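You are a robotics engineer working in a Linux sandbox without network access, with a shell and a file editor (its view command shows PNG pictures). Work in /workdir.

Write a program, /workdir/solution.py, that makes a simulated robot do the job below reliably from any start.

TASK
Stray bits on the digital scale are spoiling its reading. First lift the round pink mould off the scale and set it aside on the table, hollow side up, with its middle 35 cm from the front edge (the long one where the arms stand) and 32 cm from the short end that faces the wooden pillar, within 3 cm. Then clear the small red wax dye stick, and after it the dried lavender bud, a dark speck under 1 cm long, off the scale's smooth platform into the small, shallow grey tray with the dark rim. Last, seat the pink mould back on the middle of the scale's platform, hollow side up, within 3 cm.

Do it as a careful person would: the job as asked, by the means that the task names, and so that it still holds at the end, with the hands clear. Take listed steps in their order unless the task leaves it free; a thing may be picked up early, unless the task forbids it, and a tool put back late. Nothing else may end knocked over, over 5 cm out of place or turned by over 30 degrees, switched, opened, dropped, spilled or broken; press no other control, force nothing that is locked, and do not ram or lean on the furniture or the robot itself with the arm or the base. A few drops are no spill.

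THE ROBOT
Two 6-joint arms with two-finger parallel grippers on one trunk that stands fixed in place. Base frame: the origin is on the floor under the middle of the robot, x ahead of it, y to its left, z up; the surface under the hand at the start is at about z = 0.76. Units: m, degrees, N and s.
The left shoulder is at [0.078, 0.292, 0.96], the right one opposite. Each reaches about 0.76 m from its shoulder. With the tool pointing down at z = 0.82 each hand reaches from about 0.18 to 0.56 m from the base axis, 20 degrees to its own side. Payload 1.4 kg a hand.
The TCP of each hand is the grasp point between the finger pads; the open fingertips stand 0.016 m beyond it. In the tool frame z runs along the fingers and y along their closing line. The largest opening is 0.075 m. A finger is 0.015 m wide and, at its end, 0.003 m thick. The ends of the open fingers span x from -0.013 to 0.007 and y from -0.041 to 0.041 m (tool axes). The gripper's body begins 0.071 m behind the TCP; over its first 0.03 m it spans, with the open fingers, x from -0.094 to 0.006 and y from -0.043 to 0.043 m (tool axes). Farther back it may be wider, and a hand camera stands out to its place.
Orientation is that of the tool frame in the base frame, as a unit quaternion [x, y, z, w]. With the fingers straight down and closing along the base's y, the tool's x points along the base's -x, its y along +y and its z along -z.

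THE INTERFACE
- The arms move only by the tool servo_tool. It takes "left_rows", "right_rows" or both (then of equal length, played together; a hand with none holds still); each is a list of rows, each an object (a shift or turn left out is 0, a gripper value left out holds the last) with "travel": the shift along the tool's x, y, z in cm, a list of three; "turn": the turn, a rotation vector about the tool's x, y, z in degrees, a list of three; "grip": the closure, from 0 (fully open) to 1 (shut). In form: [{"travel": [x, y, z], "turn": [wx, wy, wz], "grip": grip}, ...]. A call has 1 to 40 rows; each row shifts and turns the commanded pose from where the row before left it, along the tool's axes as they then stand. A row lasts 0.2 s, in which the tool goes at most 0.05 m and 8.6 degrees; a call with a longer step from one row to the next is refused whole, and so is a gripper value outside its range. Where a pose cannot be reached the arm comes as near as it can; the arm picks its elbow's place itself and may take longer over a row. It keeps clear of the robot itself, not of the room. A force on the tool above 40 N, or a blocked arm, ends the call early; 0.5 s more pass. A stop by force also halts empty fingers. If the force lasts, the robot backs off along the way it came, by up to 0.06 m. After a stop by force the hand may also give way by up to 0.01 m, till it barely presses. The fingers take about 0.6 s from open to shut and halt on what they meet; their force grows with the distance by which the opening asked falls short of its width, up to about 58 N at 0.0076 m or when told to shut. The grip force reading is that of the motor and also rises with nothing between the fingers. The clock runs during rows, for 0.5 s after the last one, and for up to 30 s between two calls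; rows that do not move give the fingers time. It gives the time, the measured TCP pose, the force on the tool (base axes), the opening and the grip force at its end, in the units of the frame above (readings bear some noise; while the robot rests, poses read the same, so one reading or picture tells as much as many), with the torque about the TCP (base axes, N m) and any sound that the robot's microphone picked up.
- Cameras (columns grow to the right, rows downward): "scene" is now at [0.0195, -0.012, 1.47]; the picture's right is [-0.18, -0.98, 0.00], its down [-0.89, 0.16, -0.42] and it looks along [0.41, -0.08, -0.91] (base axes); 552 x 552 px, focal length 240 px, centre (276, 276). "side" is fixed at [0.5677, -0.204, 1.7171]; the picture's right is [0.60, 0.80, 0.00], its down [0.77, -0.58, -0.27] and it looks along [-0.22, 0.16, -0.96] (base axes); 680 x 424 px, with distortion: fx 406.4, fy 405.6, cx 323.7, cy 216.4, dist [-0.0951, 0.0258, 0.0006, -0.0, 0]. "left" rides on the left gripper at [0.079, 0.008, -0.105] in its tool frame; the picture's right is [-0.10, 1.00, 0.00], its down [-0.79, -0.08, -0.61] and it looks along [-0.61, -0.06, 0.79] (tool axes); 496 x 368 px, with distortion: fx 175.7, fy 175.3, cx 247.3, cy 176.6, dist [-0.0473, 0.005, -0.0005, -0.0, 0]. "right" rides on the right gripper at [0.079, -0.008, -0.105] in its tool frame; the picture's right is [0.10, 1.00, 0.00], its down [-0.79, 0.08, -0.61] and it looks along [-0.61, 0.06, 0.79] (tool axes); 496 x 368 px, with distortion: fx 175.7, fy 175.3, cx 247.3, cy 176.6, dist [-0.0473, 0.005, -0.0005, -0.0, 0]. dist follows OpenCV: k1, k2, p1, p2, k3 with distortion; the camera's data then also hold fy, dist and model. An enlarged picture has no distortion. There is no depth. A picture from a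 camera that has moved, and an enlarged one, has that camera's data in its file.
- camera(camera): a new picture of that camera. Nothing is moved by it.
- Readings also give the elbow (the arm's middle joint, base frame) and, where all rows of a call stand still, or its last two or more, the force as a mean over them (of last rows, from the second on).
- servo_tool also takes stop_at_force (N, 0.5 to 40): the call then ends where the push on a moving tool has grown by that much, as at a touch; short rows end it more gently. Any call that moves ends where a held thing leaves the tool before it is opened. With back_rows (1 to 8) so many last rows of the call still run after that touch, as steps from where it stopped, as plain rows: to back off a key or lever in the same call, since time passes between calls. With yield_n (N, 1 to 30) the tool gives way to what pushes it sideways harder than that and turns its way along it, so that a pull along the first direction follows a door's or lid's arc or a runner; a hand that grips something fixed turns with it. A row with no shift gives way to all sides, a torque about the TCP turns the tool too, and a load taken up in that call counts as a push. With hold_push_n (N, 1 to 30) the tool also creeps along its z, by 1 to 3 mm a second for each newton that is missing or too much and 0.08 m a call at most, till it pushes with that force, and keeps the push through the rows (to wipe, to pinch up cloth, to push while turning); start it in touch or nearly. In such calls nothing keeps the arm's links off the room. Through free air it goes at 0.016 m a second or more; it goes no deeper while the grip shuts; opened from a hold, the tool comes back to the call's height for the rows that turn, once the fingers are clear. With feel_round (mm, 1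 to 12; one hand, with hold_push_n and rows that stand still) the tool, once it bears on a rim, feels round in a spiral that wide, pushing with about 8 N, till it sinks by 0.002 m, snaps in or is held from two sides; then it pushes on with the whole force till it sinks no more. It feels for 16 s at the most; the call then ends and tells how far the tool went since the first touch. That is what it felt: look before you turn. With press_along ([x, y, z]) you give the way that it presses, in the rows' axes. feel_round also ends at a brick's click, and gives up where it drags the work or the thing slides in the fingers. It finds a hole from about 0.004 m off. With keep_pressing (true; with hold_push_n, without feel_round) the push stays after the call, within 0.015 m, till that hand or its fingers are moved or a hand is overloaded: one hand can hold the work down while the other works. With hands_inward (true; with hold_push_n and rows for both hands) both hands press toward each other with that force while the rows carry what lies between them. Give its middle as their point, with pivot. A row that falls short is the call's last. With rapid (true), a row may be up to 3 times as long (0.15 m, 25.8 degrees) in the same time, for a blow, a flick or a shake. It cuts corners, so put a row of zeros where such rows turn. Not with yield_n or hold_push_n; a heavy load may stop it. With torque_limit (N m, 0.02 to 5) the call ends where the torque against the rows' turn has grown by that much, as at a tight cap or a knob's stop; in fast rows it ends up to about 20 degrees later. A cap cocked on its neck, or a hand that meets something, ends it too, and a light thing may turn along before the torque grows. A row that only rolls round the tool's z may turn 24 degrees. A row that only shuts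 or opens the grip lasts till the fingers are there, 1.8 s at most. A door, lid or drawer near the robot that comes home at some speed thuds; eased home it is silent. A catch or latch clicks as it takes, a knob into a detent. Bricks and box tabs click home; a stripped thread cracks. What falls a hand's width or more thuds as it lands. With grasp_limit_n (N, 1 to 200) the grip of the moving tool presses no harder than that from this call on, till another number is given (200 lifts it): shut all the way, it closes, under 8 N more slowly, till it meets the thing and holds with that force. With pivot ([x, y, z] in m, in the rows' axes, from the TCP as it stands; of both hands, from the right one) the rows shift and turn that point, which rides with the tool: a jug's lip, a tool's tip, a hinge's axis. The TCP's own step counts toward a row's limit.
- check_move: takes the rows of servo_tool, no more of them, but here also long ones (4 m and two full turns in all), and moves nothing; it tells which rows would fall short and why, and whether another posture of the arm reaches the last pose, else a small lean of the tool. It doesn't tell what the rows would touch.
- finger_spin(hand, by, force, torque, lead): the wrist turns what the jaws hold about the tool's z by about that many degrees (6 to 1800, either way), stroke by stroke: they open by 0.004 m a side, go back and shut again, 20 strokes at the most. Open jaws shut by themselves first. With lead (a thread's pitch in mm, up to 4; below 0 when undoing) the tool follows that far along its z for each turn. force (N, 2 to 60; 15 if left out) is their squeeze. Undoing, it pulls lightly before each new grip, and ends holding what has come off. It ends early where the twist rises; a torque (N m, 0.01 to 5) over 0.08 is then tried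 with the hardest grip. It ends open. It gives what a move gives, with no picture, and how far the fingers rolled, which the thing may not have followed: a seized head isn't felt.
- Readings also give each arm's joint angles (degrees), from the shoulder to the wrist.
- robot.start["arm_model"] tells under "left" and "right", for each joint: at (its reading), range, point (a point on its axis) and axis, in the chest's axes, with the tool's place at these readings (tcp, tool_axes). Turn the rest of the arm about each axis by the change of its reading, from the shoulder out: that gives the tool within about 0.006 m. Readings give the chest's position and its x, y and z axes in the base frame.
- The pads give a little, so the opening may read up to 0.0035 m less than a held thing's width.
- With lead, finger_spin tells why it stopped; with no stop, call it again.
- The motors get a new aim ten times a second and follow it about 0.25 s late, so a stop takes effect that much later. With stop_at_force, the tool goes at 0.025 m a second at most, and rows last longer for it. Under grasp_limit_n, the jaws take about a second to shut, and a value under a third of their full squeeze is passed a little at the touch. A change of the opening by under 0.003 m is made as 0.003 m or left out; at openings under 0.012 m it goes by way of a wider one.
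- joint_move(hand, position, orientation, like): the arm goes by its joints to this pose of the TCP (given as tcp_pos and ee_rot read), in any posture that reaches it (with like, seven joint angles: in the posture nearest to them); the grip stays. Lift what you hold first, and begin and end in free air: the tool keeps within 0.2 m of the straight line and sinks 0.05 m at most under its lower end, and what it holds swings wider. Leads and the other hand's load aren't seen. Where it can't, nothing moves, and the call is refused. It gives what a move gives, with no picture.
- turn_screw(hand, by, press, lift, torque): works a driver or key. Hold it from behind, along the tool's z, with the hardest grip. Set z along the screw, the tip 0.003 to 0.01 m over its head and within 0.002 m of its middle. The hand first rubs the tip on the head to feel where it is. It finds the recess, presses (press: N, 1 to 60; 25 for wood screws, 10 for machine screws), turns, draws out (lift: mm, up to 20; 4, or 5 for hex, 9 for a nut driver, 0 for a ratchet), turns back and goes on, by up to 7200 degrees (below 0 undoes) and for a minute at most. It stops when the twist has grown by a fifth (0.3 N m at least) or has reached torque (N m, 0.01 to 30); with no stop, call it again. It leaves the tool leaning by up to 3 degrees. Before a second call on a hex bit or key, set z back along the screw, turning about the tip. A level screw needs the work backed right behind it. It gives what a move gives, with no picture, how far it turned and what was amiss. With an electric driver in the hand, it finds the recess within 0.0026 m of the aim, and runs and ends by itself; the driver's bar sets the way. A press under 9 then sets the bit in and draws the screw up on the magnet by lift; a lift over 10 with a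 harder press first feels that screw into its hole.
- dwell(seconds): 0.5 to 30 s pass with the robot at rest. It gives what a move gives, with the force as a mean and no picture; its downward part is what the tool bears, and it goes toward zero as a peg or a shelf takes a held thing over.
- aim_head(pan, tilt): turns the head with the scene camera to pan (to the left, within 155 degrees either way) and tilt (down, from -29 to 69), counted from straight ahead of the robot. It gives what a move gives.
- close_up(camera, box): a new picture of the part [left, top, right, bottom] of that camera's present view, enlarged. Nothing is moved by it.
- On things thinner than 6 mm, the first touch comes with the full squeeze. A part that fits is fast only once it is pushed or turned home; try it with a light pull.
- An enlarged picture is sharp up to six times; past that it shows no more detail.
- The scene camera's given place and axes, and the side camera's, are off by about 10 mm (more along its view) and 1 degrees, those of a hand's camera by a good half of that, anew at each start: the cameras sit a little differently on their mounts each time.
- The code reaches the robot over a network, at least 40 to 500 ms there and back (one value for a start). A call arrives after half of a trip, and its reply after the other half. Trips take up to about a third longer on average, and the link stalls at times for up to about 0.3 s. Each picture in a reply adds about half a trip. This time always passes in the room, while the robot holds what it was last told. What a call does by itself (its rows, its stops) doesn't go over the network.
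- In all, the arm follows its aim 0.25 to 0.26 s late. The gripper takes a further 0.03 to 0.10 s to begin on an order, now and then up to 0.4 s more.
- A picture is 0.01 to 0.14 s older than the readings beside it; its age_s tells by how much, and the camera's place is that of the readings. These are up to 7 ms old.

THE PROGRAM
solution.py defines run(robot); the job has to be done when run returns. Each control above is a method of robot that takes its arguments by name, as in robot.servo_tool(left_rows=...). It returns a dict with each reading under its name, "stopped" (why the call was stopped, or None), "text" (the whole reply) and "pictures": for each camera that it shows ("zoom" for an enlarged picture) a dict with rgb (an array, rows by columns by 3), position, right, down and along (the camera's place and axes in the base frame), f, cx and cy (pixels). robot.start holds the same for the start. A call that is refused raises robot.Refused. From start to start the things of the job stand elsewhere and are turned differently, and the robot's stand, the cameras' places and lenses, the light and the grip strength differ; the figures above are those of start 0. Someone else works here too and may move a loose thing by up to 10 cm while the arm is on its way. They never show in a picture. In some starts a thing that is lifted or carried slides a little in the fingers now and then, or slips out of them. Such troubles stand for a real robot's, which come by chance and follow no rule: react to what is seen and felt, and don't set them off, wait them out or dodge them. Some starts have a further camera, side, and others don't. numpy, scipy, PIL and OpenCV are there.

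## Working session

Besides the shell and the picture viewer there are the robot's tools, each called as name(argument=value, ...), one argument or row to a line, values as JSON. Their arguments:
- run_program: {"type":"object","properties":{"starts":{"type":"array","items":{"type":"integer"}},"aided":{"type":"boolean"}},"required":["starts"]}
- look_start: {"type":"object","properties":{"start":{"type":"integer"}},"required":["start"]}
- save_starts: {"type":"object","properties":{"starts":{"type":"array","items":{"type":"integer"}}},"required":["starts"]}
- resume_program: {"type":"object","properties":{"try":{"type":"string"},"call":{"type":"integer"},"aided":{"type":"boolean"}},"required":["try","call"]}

Start 0 reads:
clock: 0.0
left_tcp_pos: [0.3638, 0.1566, 0.9383]
left_ee_rot: [0.001, 1.0, 0.001, 0.005]
left_wrist_force: [0.3, 0.7, 0.1]
left_wrist_torque: [-0.01, -0.02, 0.0]
left_finger_gap: 0.0749
left_finger_force: 0.1
left_joint angles: [22.5, 22.9, 0.0, 86.3, 70.3, 90.3, 22.4]
left_elbow: [0.174, 0.2529, 1.2031]
right_tcp_pos: [0.3005, -0.141, 0.974]
right_ee_rot: [0.001, 1.0, -0.002, -0.006]
right_wrist_force: [1.1, 0.3, 0.1]
right_wrist_torque: [-0.01, 0.01, 0.0]
right_finger_gap: 0.0749
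right_finger_force: 0.1
right_joint angles: [29.1, 12.4, 0.0, 92.3, 75.9, 89.8, 29.2]
right_elbow: [0.127, -0.2629, 1.218]
chest position: [-0.0001, -0.0002, 0.96]
chest axes: [[1.0, -0.0002, 0.0], [0.0002, 1.0, 0.0], [0.0, 0.0, 1.0]]
head pan, tilt: [-10.4, 65.3]
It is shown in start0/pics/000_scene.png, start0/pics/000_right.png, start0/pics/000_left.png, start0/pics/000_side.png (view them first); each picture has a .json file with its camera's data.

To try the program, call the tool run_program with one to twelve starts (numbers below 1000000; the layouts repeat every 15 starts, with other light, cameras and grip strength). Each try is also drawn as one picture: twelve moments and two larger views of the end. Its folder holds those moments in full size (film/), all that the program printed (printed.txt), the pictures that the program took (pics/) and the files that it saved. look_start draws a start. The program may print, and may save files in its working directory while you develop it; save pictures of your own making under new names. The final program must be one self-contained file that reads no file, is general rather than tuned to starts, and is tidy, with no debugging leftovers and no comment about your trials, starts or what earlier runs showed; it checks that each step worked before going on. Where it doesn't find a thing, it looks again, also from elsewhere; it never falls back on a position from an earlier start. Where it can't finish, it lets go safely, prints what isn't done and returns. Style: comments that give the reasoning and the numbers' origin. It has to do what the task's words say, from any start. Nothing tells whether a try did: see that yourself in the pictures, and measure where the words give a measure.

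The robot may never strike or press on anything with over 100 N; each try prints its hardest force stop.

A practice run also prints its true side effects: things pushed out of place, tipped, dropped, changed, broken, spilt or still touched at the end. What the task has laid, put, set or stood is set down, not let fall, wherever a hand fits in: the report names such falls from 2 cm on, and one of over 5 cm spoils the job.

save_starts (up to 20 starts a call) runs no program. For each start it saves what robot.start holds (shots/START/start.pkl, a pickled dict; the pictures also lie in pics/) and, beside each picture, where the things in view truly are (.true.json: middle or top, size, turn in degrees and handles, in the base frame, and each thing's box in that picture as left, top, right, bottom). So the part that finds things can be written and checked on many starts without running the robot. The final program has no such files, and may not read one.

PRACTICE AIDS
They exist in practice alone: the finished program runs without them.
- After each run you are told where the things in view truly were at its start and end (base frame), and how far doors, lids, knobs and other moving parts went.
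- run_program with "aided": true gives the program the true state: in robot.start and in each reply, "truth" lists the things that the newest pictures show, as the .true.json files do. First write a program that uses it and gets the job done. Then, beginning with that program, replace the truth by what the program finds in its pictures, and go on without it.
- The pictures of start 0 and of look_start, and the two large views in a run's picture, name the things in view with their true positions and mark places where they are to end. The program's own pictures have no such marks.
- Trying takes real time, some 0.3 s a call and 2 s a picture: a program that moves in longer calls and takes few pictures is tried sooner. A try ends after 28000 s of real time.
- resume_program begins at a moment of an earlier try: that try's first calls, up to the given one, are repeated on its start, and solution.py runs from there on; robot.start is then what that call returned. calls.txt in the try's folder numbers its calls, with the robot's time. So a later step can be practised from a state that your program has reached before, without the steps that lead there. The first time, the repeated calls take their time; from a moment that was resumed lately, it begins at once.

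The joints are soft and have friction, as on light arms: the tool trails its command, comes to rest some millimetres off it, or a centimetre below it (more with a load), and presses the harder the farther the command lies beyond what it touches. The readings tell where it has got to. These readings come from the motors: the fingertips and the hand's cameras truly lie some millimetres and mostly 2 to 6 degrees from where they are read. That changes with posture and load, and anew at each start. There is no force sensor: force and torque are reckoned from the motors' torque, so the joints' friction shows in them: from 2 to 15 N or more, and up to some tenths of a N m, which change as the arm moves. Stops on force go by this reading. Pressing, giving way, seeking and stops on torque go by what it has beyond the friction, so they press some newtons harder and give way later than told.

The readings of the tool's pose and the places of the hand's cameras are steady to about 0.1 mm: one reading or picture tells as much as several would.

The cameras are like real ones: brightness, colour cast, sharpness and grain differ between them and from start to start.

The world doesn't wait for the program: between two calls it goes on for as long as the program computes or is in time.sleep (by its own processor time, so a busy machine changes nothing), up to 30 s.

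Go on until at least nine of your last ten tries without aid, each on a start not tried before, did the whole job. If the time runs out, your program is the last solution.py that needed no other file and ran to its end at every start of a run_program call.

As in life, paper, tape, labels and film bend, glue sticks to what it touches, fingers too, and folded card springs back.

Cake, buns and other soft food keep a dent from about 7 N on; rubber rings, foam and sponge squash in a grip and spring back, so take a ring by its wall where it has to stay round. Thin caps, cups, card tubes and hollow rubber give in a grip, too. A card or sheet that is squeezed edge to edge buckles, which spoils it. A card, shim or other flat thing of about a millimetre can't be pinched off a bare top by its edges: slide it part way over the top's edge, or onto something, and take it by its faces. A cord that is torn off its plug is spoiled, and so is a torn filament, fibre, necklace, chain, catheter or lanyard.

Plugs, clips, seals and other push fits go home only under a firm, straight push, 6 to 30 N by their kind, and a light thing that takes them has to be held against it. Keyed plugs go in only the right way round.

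```bash
cd /workdir; ls -laR . | head -50; cat start0/pics/*.json; nproc; free -g; python3 -c "import cv2, numpy, scipy; print(cv2.__version__, numpy.__version__, scipy.__version__)"; pip list 2>/dev/null | head -50
```

```text
.:
total 16
drwxr-xr-x  4 agent agent 4096 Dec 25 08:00 .
drwxr-xr-x 22 root  root  4096 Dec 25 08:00 ..
drwxr-xr-x  2 agent agent 4096 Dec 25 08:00 pics
drwxr-xr-x  3 agent agent 4096 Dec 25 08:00 start0

./pics:
total 8
drwxr-xr-x 2 agent agent 4096 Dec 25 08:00 .
drwxr-xr-x 4 agent agent 4096 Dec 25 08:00 ..

./start0:
total 12
drwxr-xr-x 3 agent agent 4096 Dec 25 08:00 .
drwxr-xr-x 4 agent agent 4096 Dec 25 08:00 ..
drwxr-xr-x 2 agent agent 4096 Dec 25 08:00 pics

./start0/pics:
total 1456
drwxr-xr-x 2 agent agent   4096 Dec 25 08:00 .
drwxr-xr-x 3 agent agent   4096 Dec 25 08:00 ..
-rw-r--r-- 1 agent agent    271 Jan  1  1970 000_left.json
-rw-r--r-- 1 agent agent 285857 Jan  1  1970 000_left.png
-rw-r--r-- 1 agent agent    275 Jan  1  1970 000_right.json
-rw-r--r-- 1 agent agent 275814 Jan  1  1970 000_right.png
-rw-r--r-- 1 agent agent    197 Jan  1  1970 000_scene.json
-rw-r--r-- 1 agent agent 415909 Jan  1  1970 000_scene.png
-rw-r--r-- 1 agent agent    273 Jan  1  1970 000_side.json
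-rw-r--r-- 1 agent agent 481477 Jan  1  1970 000_side.png
{"position": [0.283, 0.1638, 1.0423], "right": [0.0996, 0.995, 0.0011], "down": [0.7815, -0.0788, 0.619], "along": [0.616, -0.0607, -0.7854], "f": 175.7, "cx": 247.3, "cy": 176.6, "fy": 175.3, "dist": [-0.0473, 0.005, -0.0005, -0.0, 0], "model": "radial", "age_s": 0.029}{"position": [0.2223, -0.1488, 1.0799], "right": [-0.0957, 0.9954, -0.0034], "down": [0.7947, 0.0785, 0.6019], "along": [0.5993, 0.0549, -0.7986], "f": 175.7, "cx": 247.3, "cy": 176.6, "fy": 175.3, "dist": [-0.0473, 0.005, -0.0005, -0.0, 0], "model": "radial", "age_s": 0.05}{"position": [0.0195, -0.012, 1.47], "right": [-0.1812, -0.9835, 0.0], "down": [-0.8933, 0.1646, -0.4182], "along": [0.4112, -0.0758, -0.9084], "f": 239.6, "cx": 276.0, "cy": 276.0, "age_s": 0.041}{"position": [0.5677, -0.204, 1.7171], "right": [0.5977, 0.8017, 0.0], "down": [0.7715, -0.5751, -0.2721], "along": [-0.2182, 0.1626, -0.9623], "f": 406.4, "cx": 323.7, "cy": 216.4, "fy": 405.6, "dist": [-0.0951, 0.0258, 0.0006, -0.0, 0], "model": "radial", "age_s": 0.086}2
               total        used        free      shared  buff/cache   available
Mem:               3           0           3           0           0           3
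Swap:              0           0           0
4.12.0 2.3.5 1.16.1
```

View /workdir/start0/pics/000_scene.png

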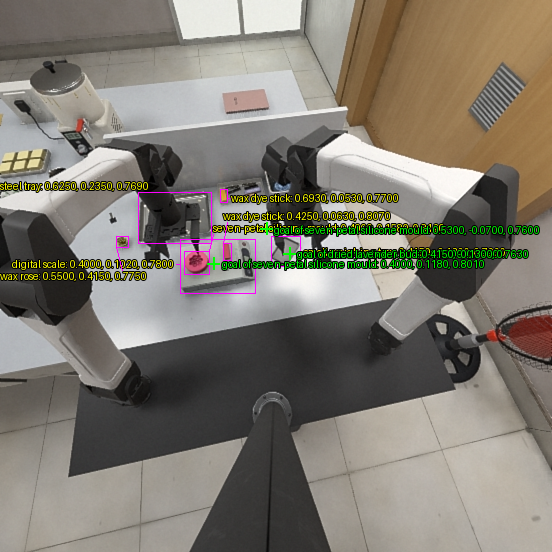

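View /workdir/start0/pics/000_side.png

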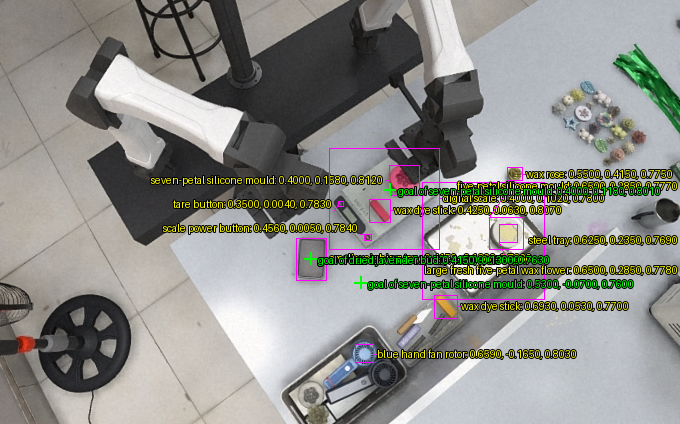

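View /workdir/start0/pics/000_left.png

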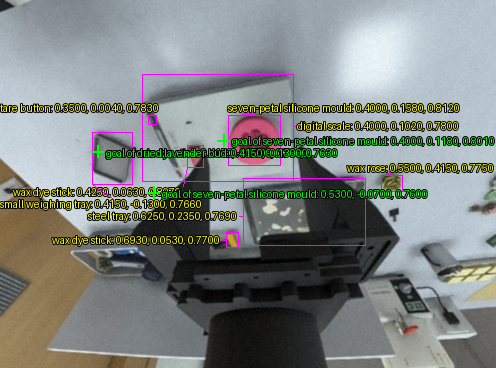

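View /workdir/start0/pics/000_right.png

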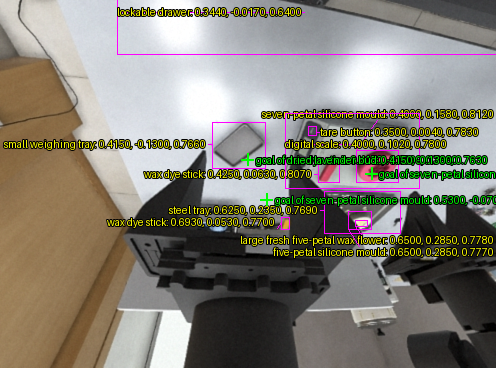

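save_starts(
  starts=[0,1,2,3,4,5,6,7,8,9,10,11,12,13,14],
)

```text
shots/0: start.pkl, pics/000_scene.true.json, pics/000_right.true.json, pics/000_left.true.json, pics/000_side.true.json
shots/1: start.pkl, pics/000_scene.true.json, pics/000_right.true.json, pics/000_left.true.json, pics/000_side.true.json
shots/2: start.pkl, pics/000_scene.true.json, pics/000_right.true.json, pics/000_left.true.json, pics/000_side.true.json
shots/3: start.pkl, pics/000_scene.true.json, pics/000_right.true.json, pics/000_left.true.json, pics/000_side.true.json
shots/4: start.pkl, pics/000_scene.true.json, pics/000_right.true.json, pics/000_left.true.json, pics/000_side.true.json
shots/5: start.pkl, pics/000_scene.true.json, pics/000_right.true.json, pics/000_left.true.json, pics/000_side.true.json
shots/6: start.pkl, pics/000_scene.true.json, pics/000_right.true.json, pics/000_left.true.json, pics/000_side.true.json
shots/7: start.pkl, pics/000_scene.true.json, pics/000_right.true.json, pics/000_left.true.json, pics/000_side.true.json
shots/8: start.pkl, pics/000_scene.true.json, pics/000_right.true.json, pics/000_left.true.json, pics/000_side.true.json
shots/9: start.pkl, pics/000_scene.true.json, pics/000_right.true.json, pics/000_left.true.json, pics/000_side.true.json
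shots/10: start.pkl, pics/000_scene.true.json, pics/000_right.true.json, pics/000_left.true.json, pics/000_side.true.json
shots/11: start.pkl, pics/000_scene.true.json, pics/000_right.true.json, pics/000_left.true.json, pics/000_side.true.json
shots/12: start.pkl, pics/000_scene.true.json, pics/000_right.true.json, pics/000_left.true.json, pics/000_side.true.json
shots/13: start.pkl, pics/000_scene.true.json, pics/000_right.true.json, pics/000_left.true.json, pics/000_side.true.json
shots/14: start.pkl, pics/000_scene.true.json, pics/000_right.true.json, pics/000_left.true.json, pics/000_side.true.json
```

```bash
cd /workdir; ls -la shots/0 shots/0/pics; cat shots/0/pics/000_side.true.json; echo; cat shots/0/pics/000_scene.true.json; echo; python3 -c "
import pickle
d=pickle.load(open('shots/0/start.pkl','rb'))
for k,v in d.items():
    if k=='pictures':
        for c,p in v.items():
            print(c,{a:(b if a!='rgb' else b.shape) for a,b in p.items()})
    else: print(k,':',v)
"
```

```text
shots/0:
total 2828
drwxr-xr-x  3 agent agent    4096 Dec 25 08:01 .
drwxr-xr-x 17 agent agent    4096 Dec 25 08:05 ..
drwxr-xr-x  2 agent agent    4096 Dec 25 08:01 pics
-rw-r--r--  1 agent agent 2879714 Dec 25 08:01 start.pkl

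shots/0/pics:
total 1444
drwxr-xr-x 2 agent agent   4096 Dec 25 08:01 .
drwxr-xr-x 3 agent agent   4096 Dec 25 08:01 ..
-rw-r--r-- 1 agent agent    271 Jan  1  1970 000_left.json
-rw-r--r-- 1 agent agent 279882 Jan  1  1970 000_left.png
-rw-r--r-- 1 agent agent   2609 Jan  1  1970 000_left.true.json
-rw-r--r-- 1 agent agent    275 Jan  1  1970 000_right.json
-rw-r--r-- 1 agent agent 262574 Jan  1  1970 000_right.png
-rw-r--r-- 1 agent agent   2668 Jan  1  1970 000_right.true.json
-rw-r--r-- 1 agent agent    197 Jan  1  1970 000_scene.json
-rw-r--r-- 1 agent agent 413716 Jan  1  1970 000_scene.png
-rw-r--r-- 1 agent agent   2582 Jan  1  1970 000_scene.true.json
-rw-r--r-- 1 agent agent    273 Jan  1  1970 000_side.json
-rw-r--r-- 1 agent agent 470279 Jan  1  1970 000_side.png
-rw-r--r-- 1 agent agent   2727 Jan  1  1970 000_side.true.json
{"time_s": 0.0, "things": [{"name": "seven-petal silicone mould", "centre": [0.4, 0.158, 0.812], "size": [0.073, 0.073, 0.022], "yaw": -90.0, "tilt": 0, "foot_top_z": [0.801, 0.823], "box": [389, 165, 419, 195]}, {"name": "white desk top", "top": [0.39, -0.2, 0.76], "size": [0.34, 0.38], "yaw": -90.0}, {"name": "wax dye stick", "centre": [0.425, 0.063, 0.807], "size": [0.02, 0.06, 0.013], "yaw": -90.0, "tilt": 0, "foot_top_z": [0.801, 0.814], "box": [369, 199, 390, 222]}, {"name": "small weighing tray", "top": [0.415, -0.13, 0.763], "size": [0.056, 0.088], "yaw": -131.0}, {"name": "scale platform", "top": [0.4, 0.118, 0.801], "size": [0.17, 0.132], "yaw": -90.0}, {"name": "digital scale", "centre": [0.4, 0.102, 0.78], "size": [0.146, 0.227, 0.041], "yaw": 0.0, "tilt": 0, "foot_top_z": [0.76, 0.801], "box": [329, 148, 439, 249]}, {"name": "tare button", "centre": [0.35, 0.004, 0.783], "handles": [[0.35, 0.003, 0.785]], "moves": "slides",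 "axis": [0.0, 0.64, -0.76], "now": -0.0, "shut_open": [0.0, 0.002], "box": [338, 201, 343, 206]}, {"name": "scale power button", "centre": [0.456, 0.005, 0.784], "handles": [[0.456, 0.004, 0.785]], "moves": "slides", "axis": [0.0, 0.64, -0.76], "now": -0.0, "shut_open": [0.0, 0.002], "box": [364, 234, 371, 240]}, {"name": "small weighing tray", "centre": [0.415, -0.13, 0.766], "size": [0.066, 0.098, 0.012], "yaw": -131.0, "tilt": 0, "foot_top_z": [0.76, 0.771], "box": [296, 238, 326, 280]}, {"name": "steel tray", "centre": [0.625, 0.235, 0.769], "size": [0.25, 0.19, 0.018], "yaw": -90.0, "tilt": 0, "foot_top_z": [0.76, 0.778], "box": [422, 182, 544, 299]}, {"name": "lockable drawer", "centre": [0.344, -0.017, 0.64], "handles": [[0.183, -0.017, 0.596]], "moves": "slides", "axis": [-1.0, 0.0, 0.0], "now": 0.0, "shut_open": [0.0, 0.33]}, {"name": "large fresh five-petal wax flower", "centre": [0.65, 0.285, 0.778], "size": [0.043, 0.043, 0.019], "yaw": -90.0, "tilt": 0, "foot_top_z": [0.769, 0.788], "box": [499, 224, 517, 242]}, {"name": "five-petal silicone mould", "centre": [0.65, 0.285, 0.777], "size": [0.076, 0.076, 0.026], "yaw": -90.0, "tilt": 0, "foot_top_z": [0.764, 0.79], "box": [489, 217, 523, 249]}, {"name": "wax rose", "centre": [0.55, 0.415, 0.775], "size": [0.038, 0.037, 0.03], "yaw": -90.0, "tilt": 0, "foot_top_z": [0.76, 0.79], "box": [507, 167, 522, 180]}, {"name": "wax dye stick", "centre": [0.693, 0.053, 0.77], "size": [0.02, 0.058, 0.013], "yaw": -87.0, "tilt": 0, "foot_top_z": [0.764, 0.777], "box": [434, 295, 457, 318]}, {"name": "blue hand fan rotor", "centre": [0.659, -0.165, 0.803], "moves": "turns", "axis": [0.0, 0.0, 1.0], "pivot": [0.659, -0.165, 0.803], "now": 0.0, "shut_open": [0.0, 360.0], "box": [355, 344, 373, 362]}]}
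{"time_s": 0.0, "things": [{"name": "seven-petal silicone mould", "centre": [0.4, 0.158, 0.812], "size": [0.073, 0.073, 0.022], "yaw": -90.0, "tilt": 0, "foot_top_z": [0.801, 0.823], "box": [184, 251, 209, 274]}, {"name": "white desk top", "top": [0.39, -0.2, 0.76], "size": [0.34, 0.38], "yaw": -90.0}, {"name": "wax dye stick", "centre": [0.425, 0.063, 0.807], "size": [0.02, 0.06, 0.013], "yaw": -90.0, "tilt": 0, "foot_top_z": [0.801, 0.814], "box": [223, 243, 231, 260]}, {"name": "small weighing tray", "top": [0.415, -0.13, 0.763], "size": [0.056, 0.088], "yaw": -131.0}, {"name": "scale platform", "top": [0.4, 0.118, 0.801], "size": [0.17, 0.132], "yaw": -90.0}, {"name": "digital scale", "centre": [0.4, 0.102, 0.78], "size": [0.146, 0.227, 0.041], "yaw": 0.0, "tilt": 0, "foot_top_z": [0.76, 0.801], "box": [180, 239, 255, 293]}, {"name": "tare button", "centre": [0.35, 0.004, 0.783], "handles": [[0.35, 0.003, 0.785]], "moves": "slides", "axis": [0.0, 0.64, -0.76], "now": -0.0, "shut_open": [0.0, 0.002]}, {"name": "scale power button", "centre": [0.456, 0.005, 0.784], "handles": [[0.456, 0.004, 0.785]], "moves": "slides", "axis": [0.0, 0.64, -0.76], "now": -0.0, "shut_open": [0.0, 0.002]}, {"name": "small weighing tray", "centre": [0.415, -0.13, 0.766], "size": [0.066, 0.098, 0.012], "yaw": -131.0, "tilt": 0, "foot_top_z": [0.76, 0.771], "box": [271, 236, 300, 266]}, {"name": "steel tray", "centre": [0.625, 0.235, 0.769], "size": [0.25, 0.19, 0.018], "yaw": -90.0, "tilt": 0, "foot_top_z": [0.76, 0.778], "box": [138, 192, 211, 243]}, {"name": "lockable drawer", "centre": [0.344, -0.017, 0.64], "handles": [[0.183, -0.017, 0.596]], "moves": "slides", "axis": [-1.0, 0.0, 0.0], "now": 0.0, "shut_open": [0.0, 0.33]}, {"name": "large fresh five-petal wax flower", "centre": [0.65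, 0.285, 0.778], "size": [0.043, 0.043, 0.019], "yaw": -90.0, "tilt": 0, "foot_top_z": [0.769, 0.788]}, {"name": "five-petal silicone mould", "centre": [0.65, 0.285, 0.777], "size": [0.076, 0.076, 0.026], "yaw": -90.0, "tilt": 0, "foot_top_z": [0.764, 0.79]}, {"name": "wax rose", "centre": [0.55, 0.415, 0.775], "size": [0.038, 0.037, 0.03], "yaw": -90.0, "tilt": 0, "foot_top_z": [0.76, 0.79], "box": [116, 236, 128, 247]}, {"name": "wax dye stick", "centre": [0.693, 0.053, 0.77], "size": [0.02, 0.058, 0.013], "yaw": -87.0, "tilt": 0, "foot_top_z": [0.764, 0.777], "box": [220, 189, 227, 202]}, {"name": "blue hand fan rotor", "centre": [0.659, -0.165, 0.803], "moves": "turns", "axis": [0.0, 0.0, 1.0], "pivot": [0.659, -0.165, 0.803], "now": 0.0, "shut_open": [0.0, 360.0]}]}
stopped : None
text : clock: 0.0
left_tcp_pos: [0.3638, 0.1566, 0.9383]
left_ee_rot: [0.001, 1.0, 0.001, 0.005]
left_wrist_force: [0.3, 0.7, 0.1]
left_wrist_torque: [-0.01, -0.02, 0.0]
left_finger_gap: 0.0749
left_finger_force: 0.1
left_joint angles: [22.5, 22.9, 0.0, 86.3, 70.3, 90.3, 22.4]
left_elbow: [0.174, 0.2529, 1.2031]
right_tcp_pos: [0.3005, -0.141, 0.974]
right_ee_rot: [0.001, 1.0, -0.002, -0.006]
right_wrist_force: [1.1, 0.3, 0.1]
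right_wrist_torque: [-0.01, 0.01, 0.0]
right_finger_gap: 0.0749
right_finger_force: 0.1
right_joint angles: [29.1, 12.4, 0.0, 92.3, 75.9, 89.8, 29.2]
right_elbow: [0.127, -0.2629, 1.218]
chest position: [-0.0001, -0.0002, 0.96]
chest axes: [[1.0, -0.0002, 0.0], [0.0002, 1.0, 0.0], [0.0, 0.0, 1.0]]
head pan, tilt: [-10.4, 65.3]
clock : 0.0
left_tcp_pos : [0.3638, 0.1566, 0.9383]
left_ee_rot : [0.001, 1.0, 0.001, 0.005]
left_wrist_force : [0.3, 0.7, 0.1]
left_wrist_torque : [-0.01, -0.02, 0.0]
left_finger_gap : 0.0749
left_finger_force : 0.1
left_joint angles : [22.5, 22.9, 0.0, 86.3, 70.3, 90.3, 22.4]
left_elbow : [0.174, 0.2529, 1.2031]
right_tcp_pos : [0.3005, -0.141, 0.974]
right_ee_rot : [0.001, 1.0, -0.002, -0.006]
right_wrist_force : [1.1, 0.3, 0.1]
right_wrist_torque : [-0.01, 0.01, 0.0]
right_finger_gap : 0.0749
right_finger_force : 0.1
right_joint angles : [29.1, 12.4, 0.0, 92.3, 75.9, 89.8, 29.2]
right_elbow : [0.127, -0.2629, 1.218]
chest position : [-0.0001, -0.0002, 0.96]
chest axes : [[1.0, -0.0002, 0.0], [0.0002, 1.0, 0.0], [0.0, 0.0, 1.0]]
head pan, tilt : [-10.4, 65.3]
scene {'position': array([ 0.0195, -0.012 ,  1.47  ]), 'right': array([-0.1812, -0.9835,  0.    ]), 'down': array([-0.8933,  0.1646, -0.4182]), 'along': array([ 0.4112, -0.0758, -0.9084]), 'f': 239.6, 'cx': 276.0, 'cy': 276.0, 'age_s': 0.041, 'rgb': (552, 552, 3)}
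right {'position': array([ 0.2223, -0.1488,  1.0799]), 'right': array([-0.0957,  0.9954, -0.0034]), 'down': array([0.7947, 0.0785, 0.6019]), 'along': array([ 0.5993,  0.0549, -0.7986]), 'f': 175.7, 'cx': 247.3, 'cy': 176.6, 'fy': 175.3, 'dist': array([-0.0473,  0.005 , -0.0005, -0.    ,  0.    ]), 'model': 'radial', 'age_s': 0.05, 'rgb': (368, 496, 3)}
left {'position': array([0.283 , 0.1638, 1.0423]), 'right': array([0.0996, 0.995 , 0.0011]), 'down': array([ 0.7815, -0.0788,  0.619 ]), 'along': array([ 0.616 , -0.0607, -0.7854]), 'f': 175.7, 'cx': 247.3, 'cy': 176.6, 'fy': 175.3, 'dist': array([-0.0473,  0.005 , -0.0005, -0.    ,  0.    ]), 'model': 'radial', 'age_s': 0.029, 'rgb': (368, 496, 3)}
side {'position': array([ 0.5677, -0.204 ,  1.7171]), 'right': array([0.5977, 0.8017, 0.    ]), 'down': array([ 0.7715, -0.5751, -0.2721]), 'along': array([-0.2182,  0.1626, -0.9623]), 'f': 406.4, 'cx': 323.7, 'cy': 216.4, 'fy': 405.6, 'dist': array([-0.0951,  0.0258,  0.0006, -0.    ,  0.    ]), 'model': 'radial', 'age_s': 0.086, 'rgb': (424, 680, 3)}
arm_model : {'left': {'at': [22.53, 22.95, 0.0, 86.3, 70.27, 90.3, 22.42], 'range': [[-148.0, 173.0], [-88.0, 118.0], [0.0, 0.0], [2.0, 175.0], [-88.0, 88.0], [2.0, 178.0], [-118.0, 118.0]], 'point': [[0.06, 0.3, -0.0409], [0.0785, 0.2923, 0.0], [0.0785, 0.2923, 0.0], [0.1735, 0.2529, 0.2431], [0.4055, 0.1566, 0.219], [0.4425, 0.1413, 0.1453], [0.4064, 0.1565, 0.1097]], 'axis': [[0.0, 0.0, -1.0], [0.3832, 0.9237, 0.0], [0.0, 0.0, 0.0], [0.3832, 0.9237, 0.0], [0.3832, 0.9237, 0.0], [0.9236, -0.3832, 0.0083], [-0.0097, -0.0016, 1.0]], 'slides': [False, False, False, False, False, False, False], 'tcp': [0.3636, 0.1568, -0.0217], 'tool_axes': [[-1.0, 0.002, -0.0097], [0.002, 1.0, 0.0017], [0.0097, 0.0016, -1.0]]}, 'right': {'at': [29.08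, 12.37, 0.0, 92.34, 75.95, 89.81, 29.17], 'range': [[-148.0, 173.0], [-88.0, 118.0], [0.0, 0.0], [2.0, 175.0], [-88.0, 88.0], [2.0, 178.0], [-118.0, 118.0]], 'point': [[0.06, -0.3, -0.0409], [0.0775, -0.2903, 0.0], [0.0775, -0.2903, 0.0], [0.1269, -0.2628, 0.2579], [0.3473, -0.1402, 0.2537], [0.3811, -0.1214, 0.1792], [0.3462, -0.1407, 0.1444]], 'axis': [[0.0, 0.0, 1.0], [-0.4861, 0.8739, 0.0], [0.0, 0.0, 0.0], [-0.4861, 0.8739, 0.0], [-0.4861, 0.8739, 0.0], [-0.8739, -0.486, 0.0115], [-0.0117, -0.0027, -0.9999]], 'slides': [False, False, False, False, False, False, False], 'tcp': [0.3006, -0.141, 0.0139], 'tool_axes': [[-0.9999, 0.0016, 0.0117], [0.0016, 1.0, -0.0027], [-0.0117, -0.0027, -0.9999]]}}
```

```bash
cd /workdir; mkdir -p v; cat > tools.py <<'E'
import pickle, json, numpy as np, cv2
def load(s): return pickle.load(open(f'/workdir/shots/{s}/start.pkl','rb'))
def truth(s):
    out={}
    for c in ['scene','side','left','right']:
        try: t=json.load(open(f'/workdir/shots/{s}/pics/000_{c}.true.json'))
        except: continue
        for th in t['things']:
            k=th['name']+('_top' if 'top' in th else '')
            th=dict(th); th.pop('box',None)
            out.setdefault(k,[])
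            if th not in out[k]: out[k].append(th)
    return out
def sheet(ims,cols,name,scale=1):
    h=max(i.shape[0] for i in ims); w=max(i.shape[1] for i in ims)
    rows=(len(ims)+cols-1)//cols
    S=np.zeros((rows*h,cols*w,3),np.uint8)
    for k,i in enumerate(ims):
        if i.ndim==2: i=np.dstack([i]*3)
        S[k//cols*h:k//cols*h+i.shape[0],k%cols*w:k%cols*w+i.shape[1]]=i
    if scale!=1: S=cv2.resize(S,None,fx=scale,fy=scale,interpolation=cv2.INTER_AREA if scale<1 else cv2.INTER_CUBIC)
    cv2.imwrite(name,S[:,:,::-1])
E
python3 -c "
from tools import *
names=set()
for s in range(15):
    t=truth(s); d=load(s); names|=set(t)
    print(s,list(d['pictures']),d['chest position'],d['chest axes'][0],d['head pan, tilt'] if 'head pan, tilt' in d else [k for k in d if 'head' in k], d['left_tcp_pos'],d['right_tcp_pos'])
    for k in ['seven-petal silicone mould','wax dye stick','dried lavender bud','small weighing tray','scale platform_top','digital scale','white desk top_top','lockable drawer']:
        for th in t.get(k,[]): print('    ',k,th.get('centre',th.get('top')),th.get('size'),th.get('yaw'),th.get('axis',''))
print(names)
sheet([load(s)['pictures']['scene']['rgb'] for s in range(6)],3,'v/a.png')
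sheet([load(s)['pictures']['scene']['rgb'] for s in range(6,15)],3,'v/b.png')
"
```

```text
0 ['scene', 'right', 'left', 'side'] [-0.0001, -0.0002, 0.96] [1.0, -0.0002, 0.0] [-10.4, 65.3] [0.3638, 0.1566, 0.9383] [0.3005, -0.141, 0.974]
     seven-petal silicone mould [0.4, 0.158, 0.812] [0.073, 0.073, 0.022] -90.0 
     wax dye stick [0.425, 0.063, 0.807] [0.02, 0.06, 0.013] -90.0 
     wax dye stick [0.693, 0.053, 0.77] [0.02, 0.058, 0.013] -87.0 
     small weighing tray [0.415, -0.13, 0.766] [0.066, 0.098, 0.012] -131.0 
     scale platform_top [0.4, 0.118, 0.801] [0.17, 0.132] -90.0 
     digital scale [0.4, 0.102, 0.78] [0.146, 0.227, 0.041] 0.0 
     white desk top_top [0.39, -0.2, 0.76] [0.34, 0.38] -90.0 
     lockable drawer [0.344, -0.017, 0.64] None None [-1.0, 0.0, 0.0]
1 ['scene', 'right', 'left', 'side'] [-0.0001, -0.0, 0.9601] [1.0, -0.0002, 0.0] [-22.1, 68.8] [0.263, 0.0703, 0.9756] [0.359, -0.1649, 0.938]
     seven-petal silicone mould [0.35, 0.108, 0.812] [0.073, 0.073, 0.022] -90.0 
     wax dye stick [0.375, 0.013, 0.807] [0.02, 0.06, 0.013] -90.0 
     small weighing tray [0.258, -0.11, 0.766] [0.066, 0.098, 0.012] -86.0 
     scale platform_top [0.35, 0.068, 0.801] [0.17, 0.132] -90.0 
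     digital scale [0.35, 0.052, 0.78] [0.146, 0.227, 0.041] 0.0 
     white desk top_top [0.34, -0.25, 0.76] [0.34, 0.38] -90.0 
2 ['scene', 'right', 'left', 'side'] [-0.0, -0.0002, 0.9601] [1.0, -0.0002, 0.0] [-21.6, 59.8] [0.2623, 0.4607, 0.9955] [0.3034, -0.1371, 0.9835]
     seven-petal silicone mould [0.4, 0.158, 0.812] [0.073, 0.073, 0.022] -90.0 
     wax dye stick [0.425, 0.063, 0.807] [0.02, 0.06, 0.013] -90.0 
     small weighing tray [0.483, -0.177, 0.766] [0.066, 0.098, 0.012] -145.0 
     scale platform_top [0.4, 0.118, 0.801] [0.17, 0.132] -90.0 
     digital scale [0.4, 0.102, 0.78] [0.146, 0.227, 0.041] 0.0 
     white desk top_top [0.39, -0.2, 0.76] [0.34, 0.38] -90.0 
     lockable drawer [0.344, -0.017, 0.64] None None [-1.0, 0.0, 0.0]
3 ['scene', 'right', 'left', 'side'] [0.0001, 0.0001, 0.96] [1.0, -0.0002, 0.0] [-12.2, 68.8] [0.3656, 0.1508, 0.9382] [0.347, -0.1867, 0.9373]
     seven-petal silicone mould [0.35, 0.158, 0.812] [0.073, 0.073, 0.022] -90.0 
     wax dye stick [0.375, 0.063, 0.807] [0.02, 0.06, 0.013] -90.0 
     small weighing tray [0.456, -0.185, 0.766] [0.066, 0.098, 0.012] -153.0 
     scale platform_top [0.35, 0.118, 0.801] [0.17, 0.132] -90.0 
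     digital scale [0.35, 0.102, 0.78] [0.146, 0.227, 0.041] 0.0 
     white desk top_top [0.34, -0.2, 0.76] [0.34, 0.38] -90.0 
4 ['scene', 'right', 'left', 'side'] [0.0002, -0.0001, 0.9599] [1.0, -0.0002, 0.0] [-28.4, 62.6] [0.3227, 0.0802, 0.9385] [0.3972, -0.3067, 0.9368]
     seven-petal silicone mould [0.4, 0.058, 0.812] [0.073, 0.073, 0.022] -90.0 
     wax dye stick [0.425, -0.037, 0.807] [0.02, 0.06, 0.013] -90.0 
     small weighing tray [0.299, -0.262, 0.766] [0.066, 0.098, 0.012] 137.0 
     scale platform_top [0.4, 0.018, 0.801] [0.17, 0.132] -90.0 
     digital scale [0.4, 0.002, 0.78] [0.146, 0.227, 0.041] 0.0 
     white desk top_top [0.39, -0.3, 0.76] [0.34, 0.38] -90.0 
5 ['scene', 'right', 'left', 'side'] [-0.0001, -0.0001, 0.96] [1.0, -0.0002, 0.0] [-15.0, 68.3] [0.3167, 0.1008, 0.9709] [0.2982, -0.1491, 0.9959]
     seven-petal silicone mould [0.4, 0.108, 0.812] [0.073, 0.073, 0.022] -90.0 
     wax dye stick [0.425, 0.013, 0.807] [0.02, 0.06, 0.013] -90.0 
     small weighing tray [0.309, -0.225, 0.766] [0.066, 0.098, 0.012] 80.0 
     scale platform_top [0.4, 0.068, 0.801] [0.17, 0.132] -90.0 
     digital scale [0.4, 0.052, 0.78] [0.146, 0.227, 0.041] 0.0 
     white desk top_top [0.39, -0.25, 0.76] [0.34, 0.38] -90.0 
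     lockable drawer [0.344, -0.067, 0.64] None None [-1.0, 0.0, 0.0]
6 ['scene', 'right', 'left', 'side'] [0.0, 0.0, 0.9599] [1.0, -0.0002, 0.0] [-9.3, 67.1] [0.3059, 0.135, 0.9712] [0.3075, -0.1285, 0.9624]
     seven-petal silicone mould [0.35, 0.158, 0.812] [0.073, 0.073, 0.022] -90.0 
     wax dye stick [0.375, 0.063, 0.807] [0.02, 0.06, 0.013] -90.0 
     small weighing tray [0.381, -0.177, 0.766] [0.066, 0.098, 0.012] -140.0 
     scale platform_top [0.35, 0.118, 0.801] [0.17, 0.132] -90.0 
     digital scale [0.35, 0.102, 0.78] [0.146, 0.227, 0.041] 0.0 
     white desk top_top [0.34, -0.2, 0.76] [0.34, 0.38] -90.0 
7 ['scene', 'right', 'left', 'side'] [0.0, -0.0, 0.9601] [1.0, 0.0, 0.0] [-13.7, 61.5] [0.3184, 0.0955, 0.9381] [0.351, -0.2332, 0.9885]
     seven-petal silicone mould [0.4, 0.108, 0.812] [0.073, 0.073, 0.022] -90.0 
     wax dye stick [0.425, 0.013, 0.807] [0.02, 0.06, 0.013] -90.0 
     small weighing tray [0.453, -0.275, 0.766] [0.066, 0.098, 0.012] 78.0 
     scale platform_top [0.4, 0.068, 0.801] [0.17, 0.132] -90.0 
     digital scale [0.4, 0.053, 0.78] [0.146, 0.227, 0.041] 0.0 
     white desk top_top [0.39, -0.25, 0.76] [0.34, 0.38] -90.0 
8 ['scene', 'right', 'left', 'side'] [-0.0001, 0.0, 0.9601] [1.0, -0.0002, 0.0] [-25.7, 67.3] [0.2853, 0.4239, 0.9811] [0.3321, -0.2102, 0.9706]
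     seven-petal silicone mould [0.45, 0.058, 0.812] [0.073, 0.073, 0.022] -90.0 
     wax dye stick [0.475, -0.037, 0.807] [0.02, 0.06, 0.013] -90.0 
     small weighing tray [0.475, -0.217, 0.766] [0.066, 0.098, 0.012] 143.0 
     scale platform_top [0.45, 0.018, 0.801] [0.17, 0.132] -90.0 
     digital scale [0.45, 0.002, 0.78] [0.146, 0.227, 0.041] 0.0 
     white desk top_top [0.44, -0.3, 0.76] [0.34, 0.38] -90.0 
     lockable drawer [0.394, -0.117, 0.64] None None [-1.0, 0.0, 0.0]
9 ['scene', 'right', 'left', 'side'] [-0.0001, 0.0, 0.9598] [1.0, -0.0002, 0.0] [-14.0, 67.6] [0.2831, 0.4317, 0.9927] [0.3577, -0.2174, 0.9372]
     seven-petal silicone mould [0.45, 0.108, 0.812] [0.073, 0.073, 0.022] -90.0 
     wax dye stick [0.475, 0.013, 0.807] [0.02, 0.06, 0.013] -90.0 
     small weighing tray [0.459, -0.277, 0.766] [0.066, 0.098, 0.012] -100.0 
     scale platform_top [0.45, 0.068, 0.801] [0.17, 0.132] -90.0 
     digital scale [0.45, 0.052, 0.78] [0.146, 0.227, 0.041] 0.0 
     white desk top_top [0.44, -0.25, 0.76] [0.34, 0.38] -90.0 
     lockable drawer [0.394, -0.067, 0.64] None None [-1.0, 0.0, 0.0]
10 ['scene', 'right', 'left', 'side'] [0.0, 0.0, 0.9601] [1.0, -0.0002, 0.0] [-14.4, 60.3] [0.3161, 0.1031, 0.9745] [0.3443, -0.2502, 0.9376]
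     seven-petal silicone mould [0.4, 0.108, 0.812] [0.073, 0.073, 0.022] -90.0 
     wax dye stick [0.425, 0.013, 0.807] [0.02, 0.06, 0.013] -90.0 
     small weighing tray [0.442, -0.253, 0.766] [0.066, 0.098, 0.012] -63.0 
     scale platform_top [0.4, 0.068, 0.801] [0.17, 0.132] -90.0 
     digital scale [0.4, 0.052, 0.78] [0.146, 0.227, 0.041] 0.0 
     white desk top_top [0.39, -0.25, 0.76] [0.34, 0.38] -90.0 
     lockable drawer [0.344, -0.067, 0.64] None None [-1.0, 0.0, 0.0]
11 ['scene', 'right', 'left', 'side'] [-0.0002, -0.0, 0.9599] [1.0, -0.0002, 0.0] [-15.6, 65.9] [0.3668, 0.1435, 0.9375] [0.2958, -0.1546, 0.9853]
     seven-petal silicone mould [0.4, 0.108, 0.812] [0.073, 0.073, 0.022] -90.0 
     wax dye stick [0.425, 0.013, 0.807] [0.02, 0.06, 0.013] -90.0 
     wax dye stick [0.693, 0.003, 0.77] [0.02, 0.058, 0.013] -87.0 
     small weighing tray [0.26, -0.143, 0.766] [0.066, 0.098, 0.012] 51.0 
     scale platform_top [0.4, 0.068, 0.801] [0.17, 0.132] -90.0 
     digital scale [0.4, 0.052, 0.78] [0.146, 0.227, 0.041] 0.0 
     white desk top_top [0.39, -0.25, 0.76] [0.34, 0.38] -90.0 
     lockable drawer [0.344, -0.067, 0.64] None None [-1.0, 0.0, 0.0]
12 ['scene', 'right', 'left', 'side'] [0.0, -0.0001, 0.9599] [1.0, -0.0002, 0.0] [-30.2, 64.0] [0.3617, 0.4699, 0.9386] [0.3379, -0.2027, 0.9371]
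     seven-petal silicone mould [0.4, 0.058, 0.812] [0.073, 0.073, 0.022] -90.0 
     wax dye stick [0.425, -0.037, 0.807] [0.02, 0.06, 0.013] -90.0 
     small weighing tray [0.379, -0.19, 0.766] [0.066, 0.098, 0.012] -20.0 
     scale platform_top [0.4, 0.018, 0.801] [0.17, 0.132] -90.0 
     digital scale [0.4, 0.002, 0.78] [0.146, 0.227, 0.041] 0.0 
     white desk top_top [0.39, -0.3, 0.76] [0.34, 0.38] -90.0 
13 ['scene', 'right', 'left', 'side'] [0.0, 0.0001, 0.96] [1.0, -0.0002, 0.0] [-15.5, 68.3] [0.3287, 0.0636, 0.9382] [0.3256, -0.2232, 0.9834]
     seven-petal silicone mould [0.4, 0.108, 0.812] [0.073, 0.073, 0.022] -90.0 
     wax dye stick [0.425, 0.013, 0.807] [0.02, 0.06, 0.013] -90.0 
     small weighing tray [0.43, -0.27, 0.766] [0.066, 0.098, 0.012] -118.0 
     scale platform_top [0.4, 0.068, 0.801] [0.17, 0.132] -90.0 
     digital scale [0.4, 0.052, 0.78] [0.146, 0.227, 0.041] 0.0 
     white desk top_top [0.39, -0.25, 0.76] [0.34, 0.38] -90.0 
     lockable drawer [0.344, -0.067, 0.64] None None [-1.0, 0.0, 0.0]
14 ['scene', 'right', 'left', 'side'] [0.0001, 0.0, 0.9601] [1.0, -0.0002, 0.0] [-10.6, 68.8] [0.2822, 0.4399, 0.9668] [0.3008, -0.1443, 0.9902]
     seven-petal silicone mould [0.4, 0.108, 0.812] [0.073, 0.073, 0.022] -90.0 
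     wax dye stick [0.425, 0.013, 0.807] [0.02, 0.06, 0.013] -90.0 
     small weighing tray [0.38, -0.216, 0.766] [0.066, 0.098, 0.012] -122.0 
     scale platform_top [0.4, 0.068, 0.801] [0.17, 0.132] -90.0 
     digital scale [0.4, 0.052, 0.78] [0.146, 0.227, 0.041] 0.0 
     white desk top_top [0.39, -0.25, 0.76] [0.34, 0.38] -90.0 
     lockable drawer [0.344, -0.067, 0.64] None None [-1.0, 0.0, 0.0]
{'tare button', 'scale platform_top', 'wax daisy', 'blue hand fan rotor', 'black hand fan', 'seven-petal silicone mould', 'large fresh five-petal wax flower', 'wax star', 'wax dye stick', 'small five-petal silicone mould', 'wax blossom', 'five-petal silicone mould', 'blue hand fan', 'small weighing tray_top', 'stick box', 'wax pumpkin', 'steel tray', 'lockable drawer', 'white desk top_top', 'small weighing tray', 'digital scale', 'modelling tool', 'scale power button', 'black hand fan rotor', 'wax medallion', 'wax rose', 'blue hand fan button', 'black hand fan button', 'wax bear', 'slotted basket'}
```

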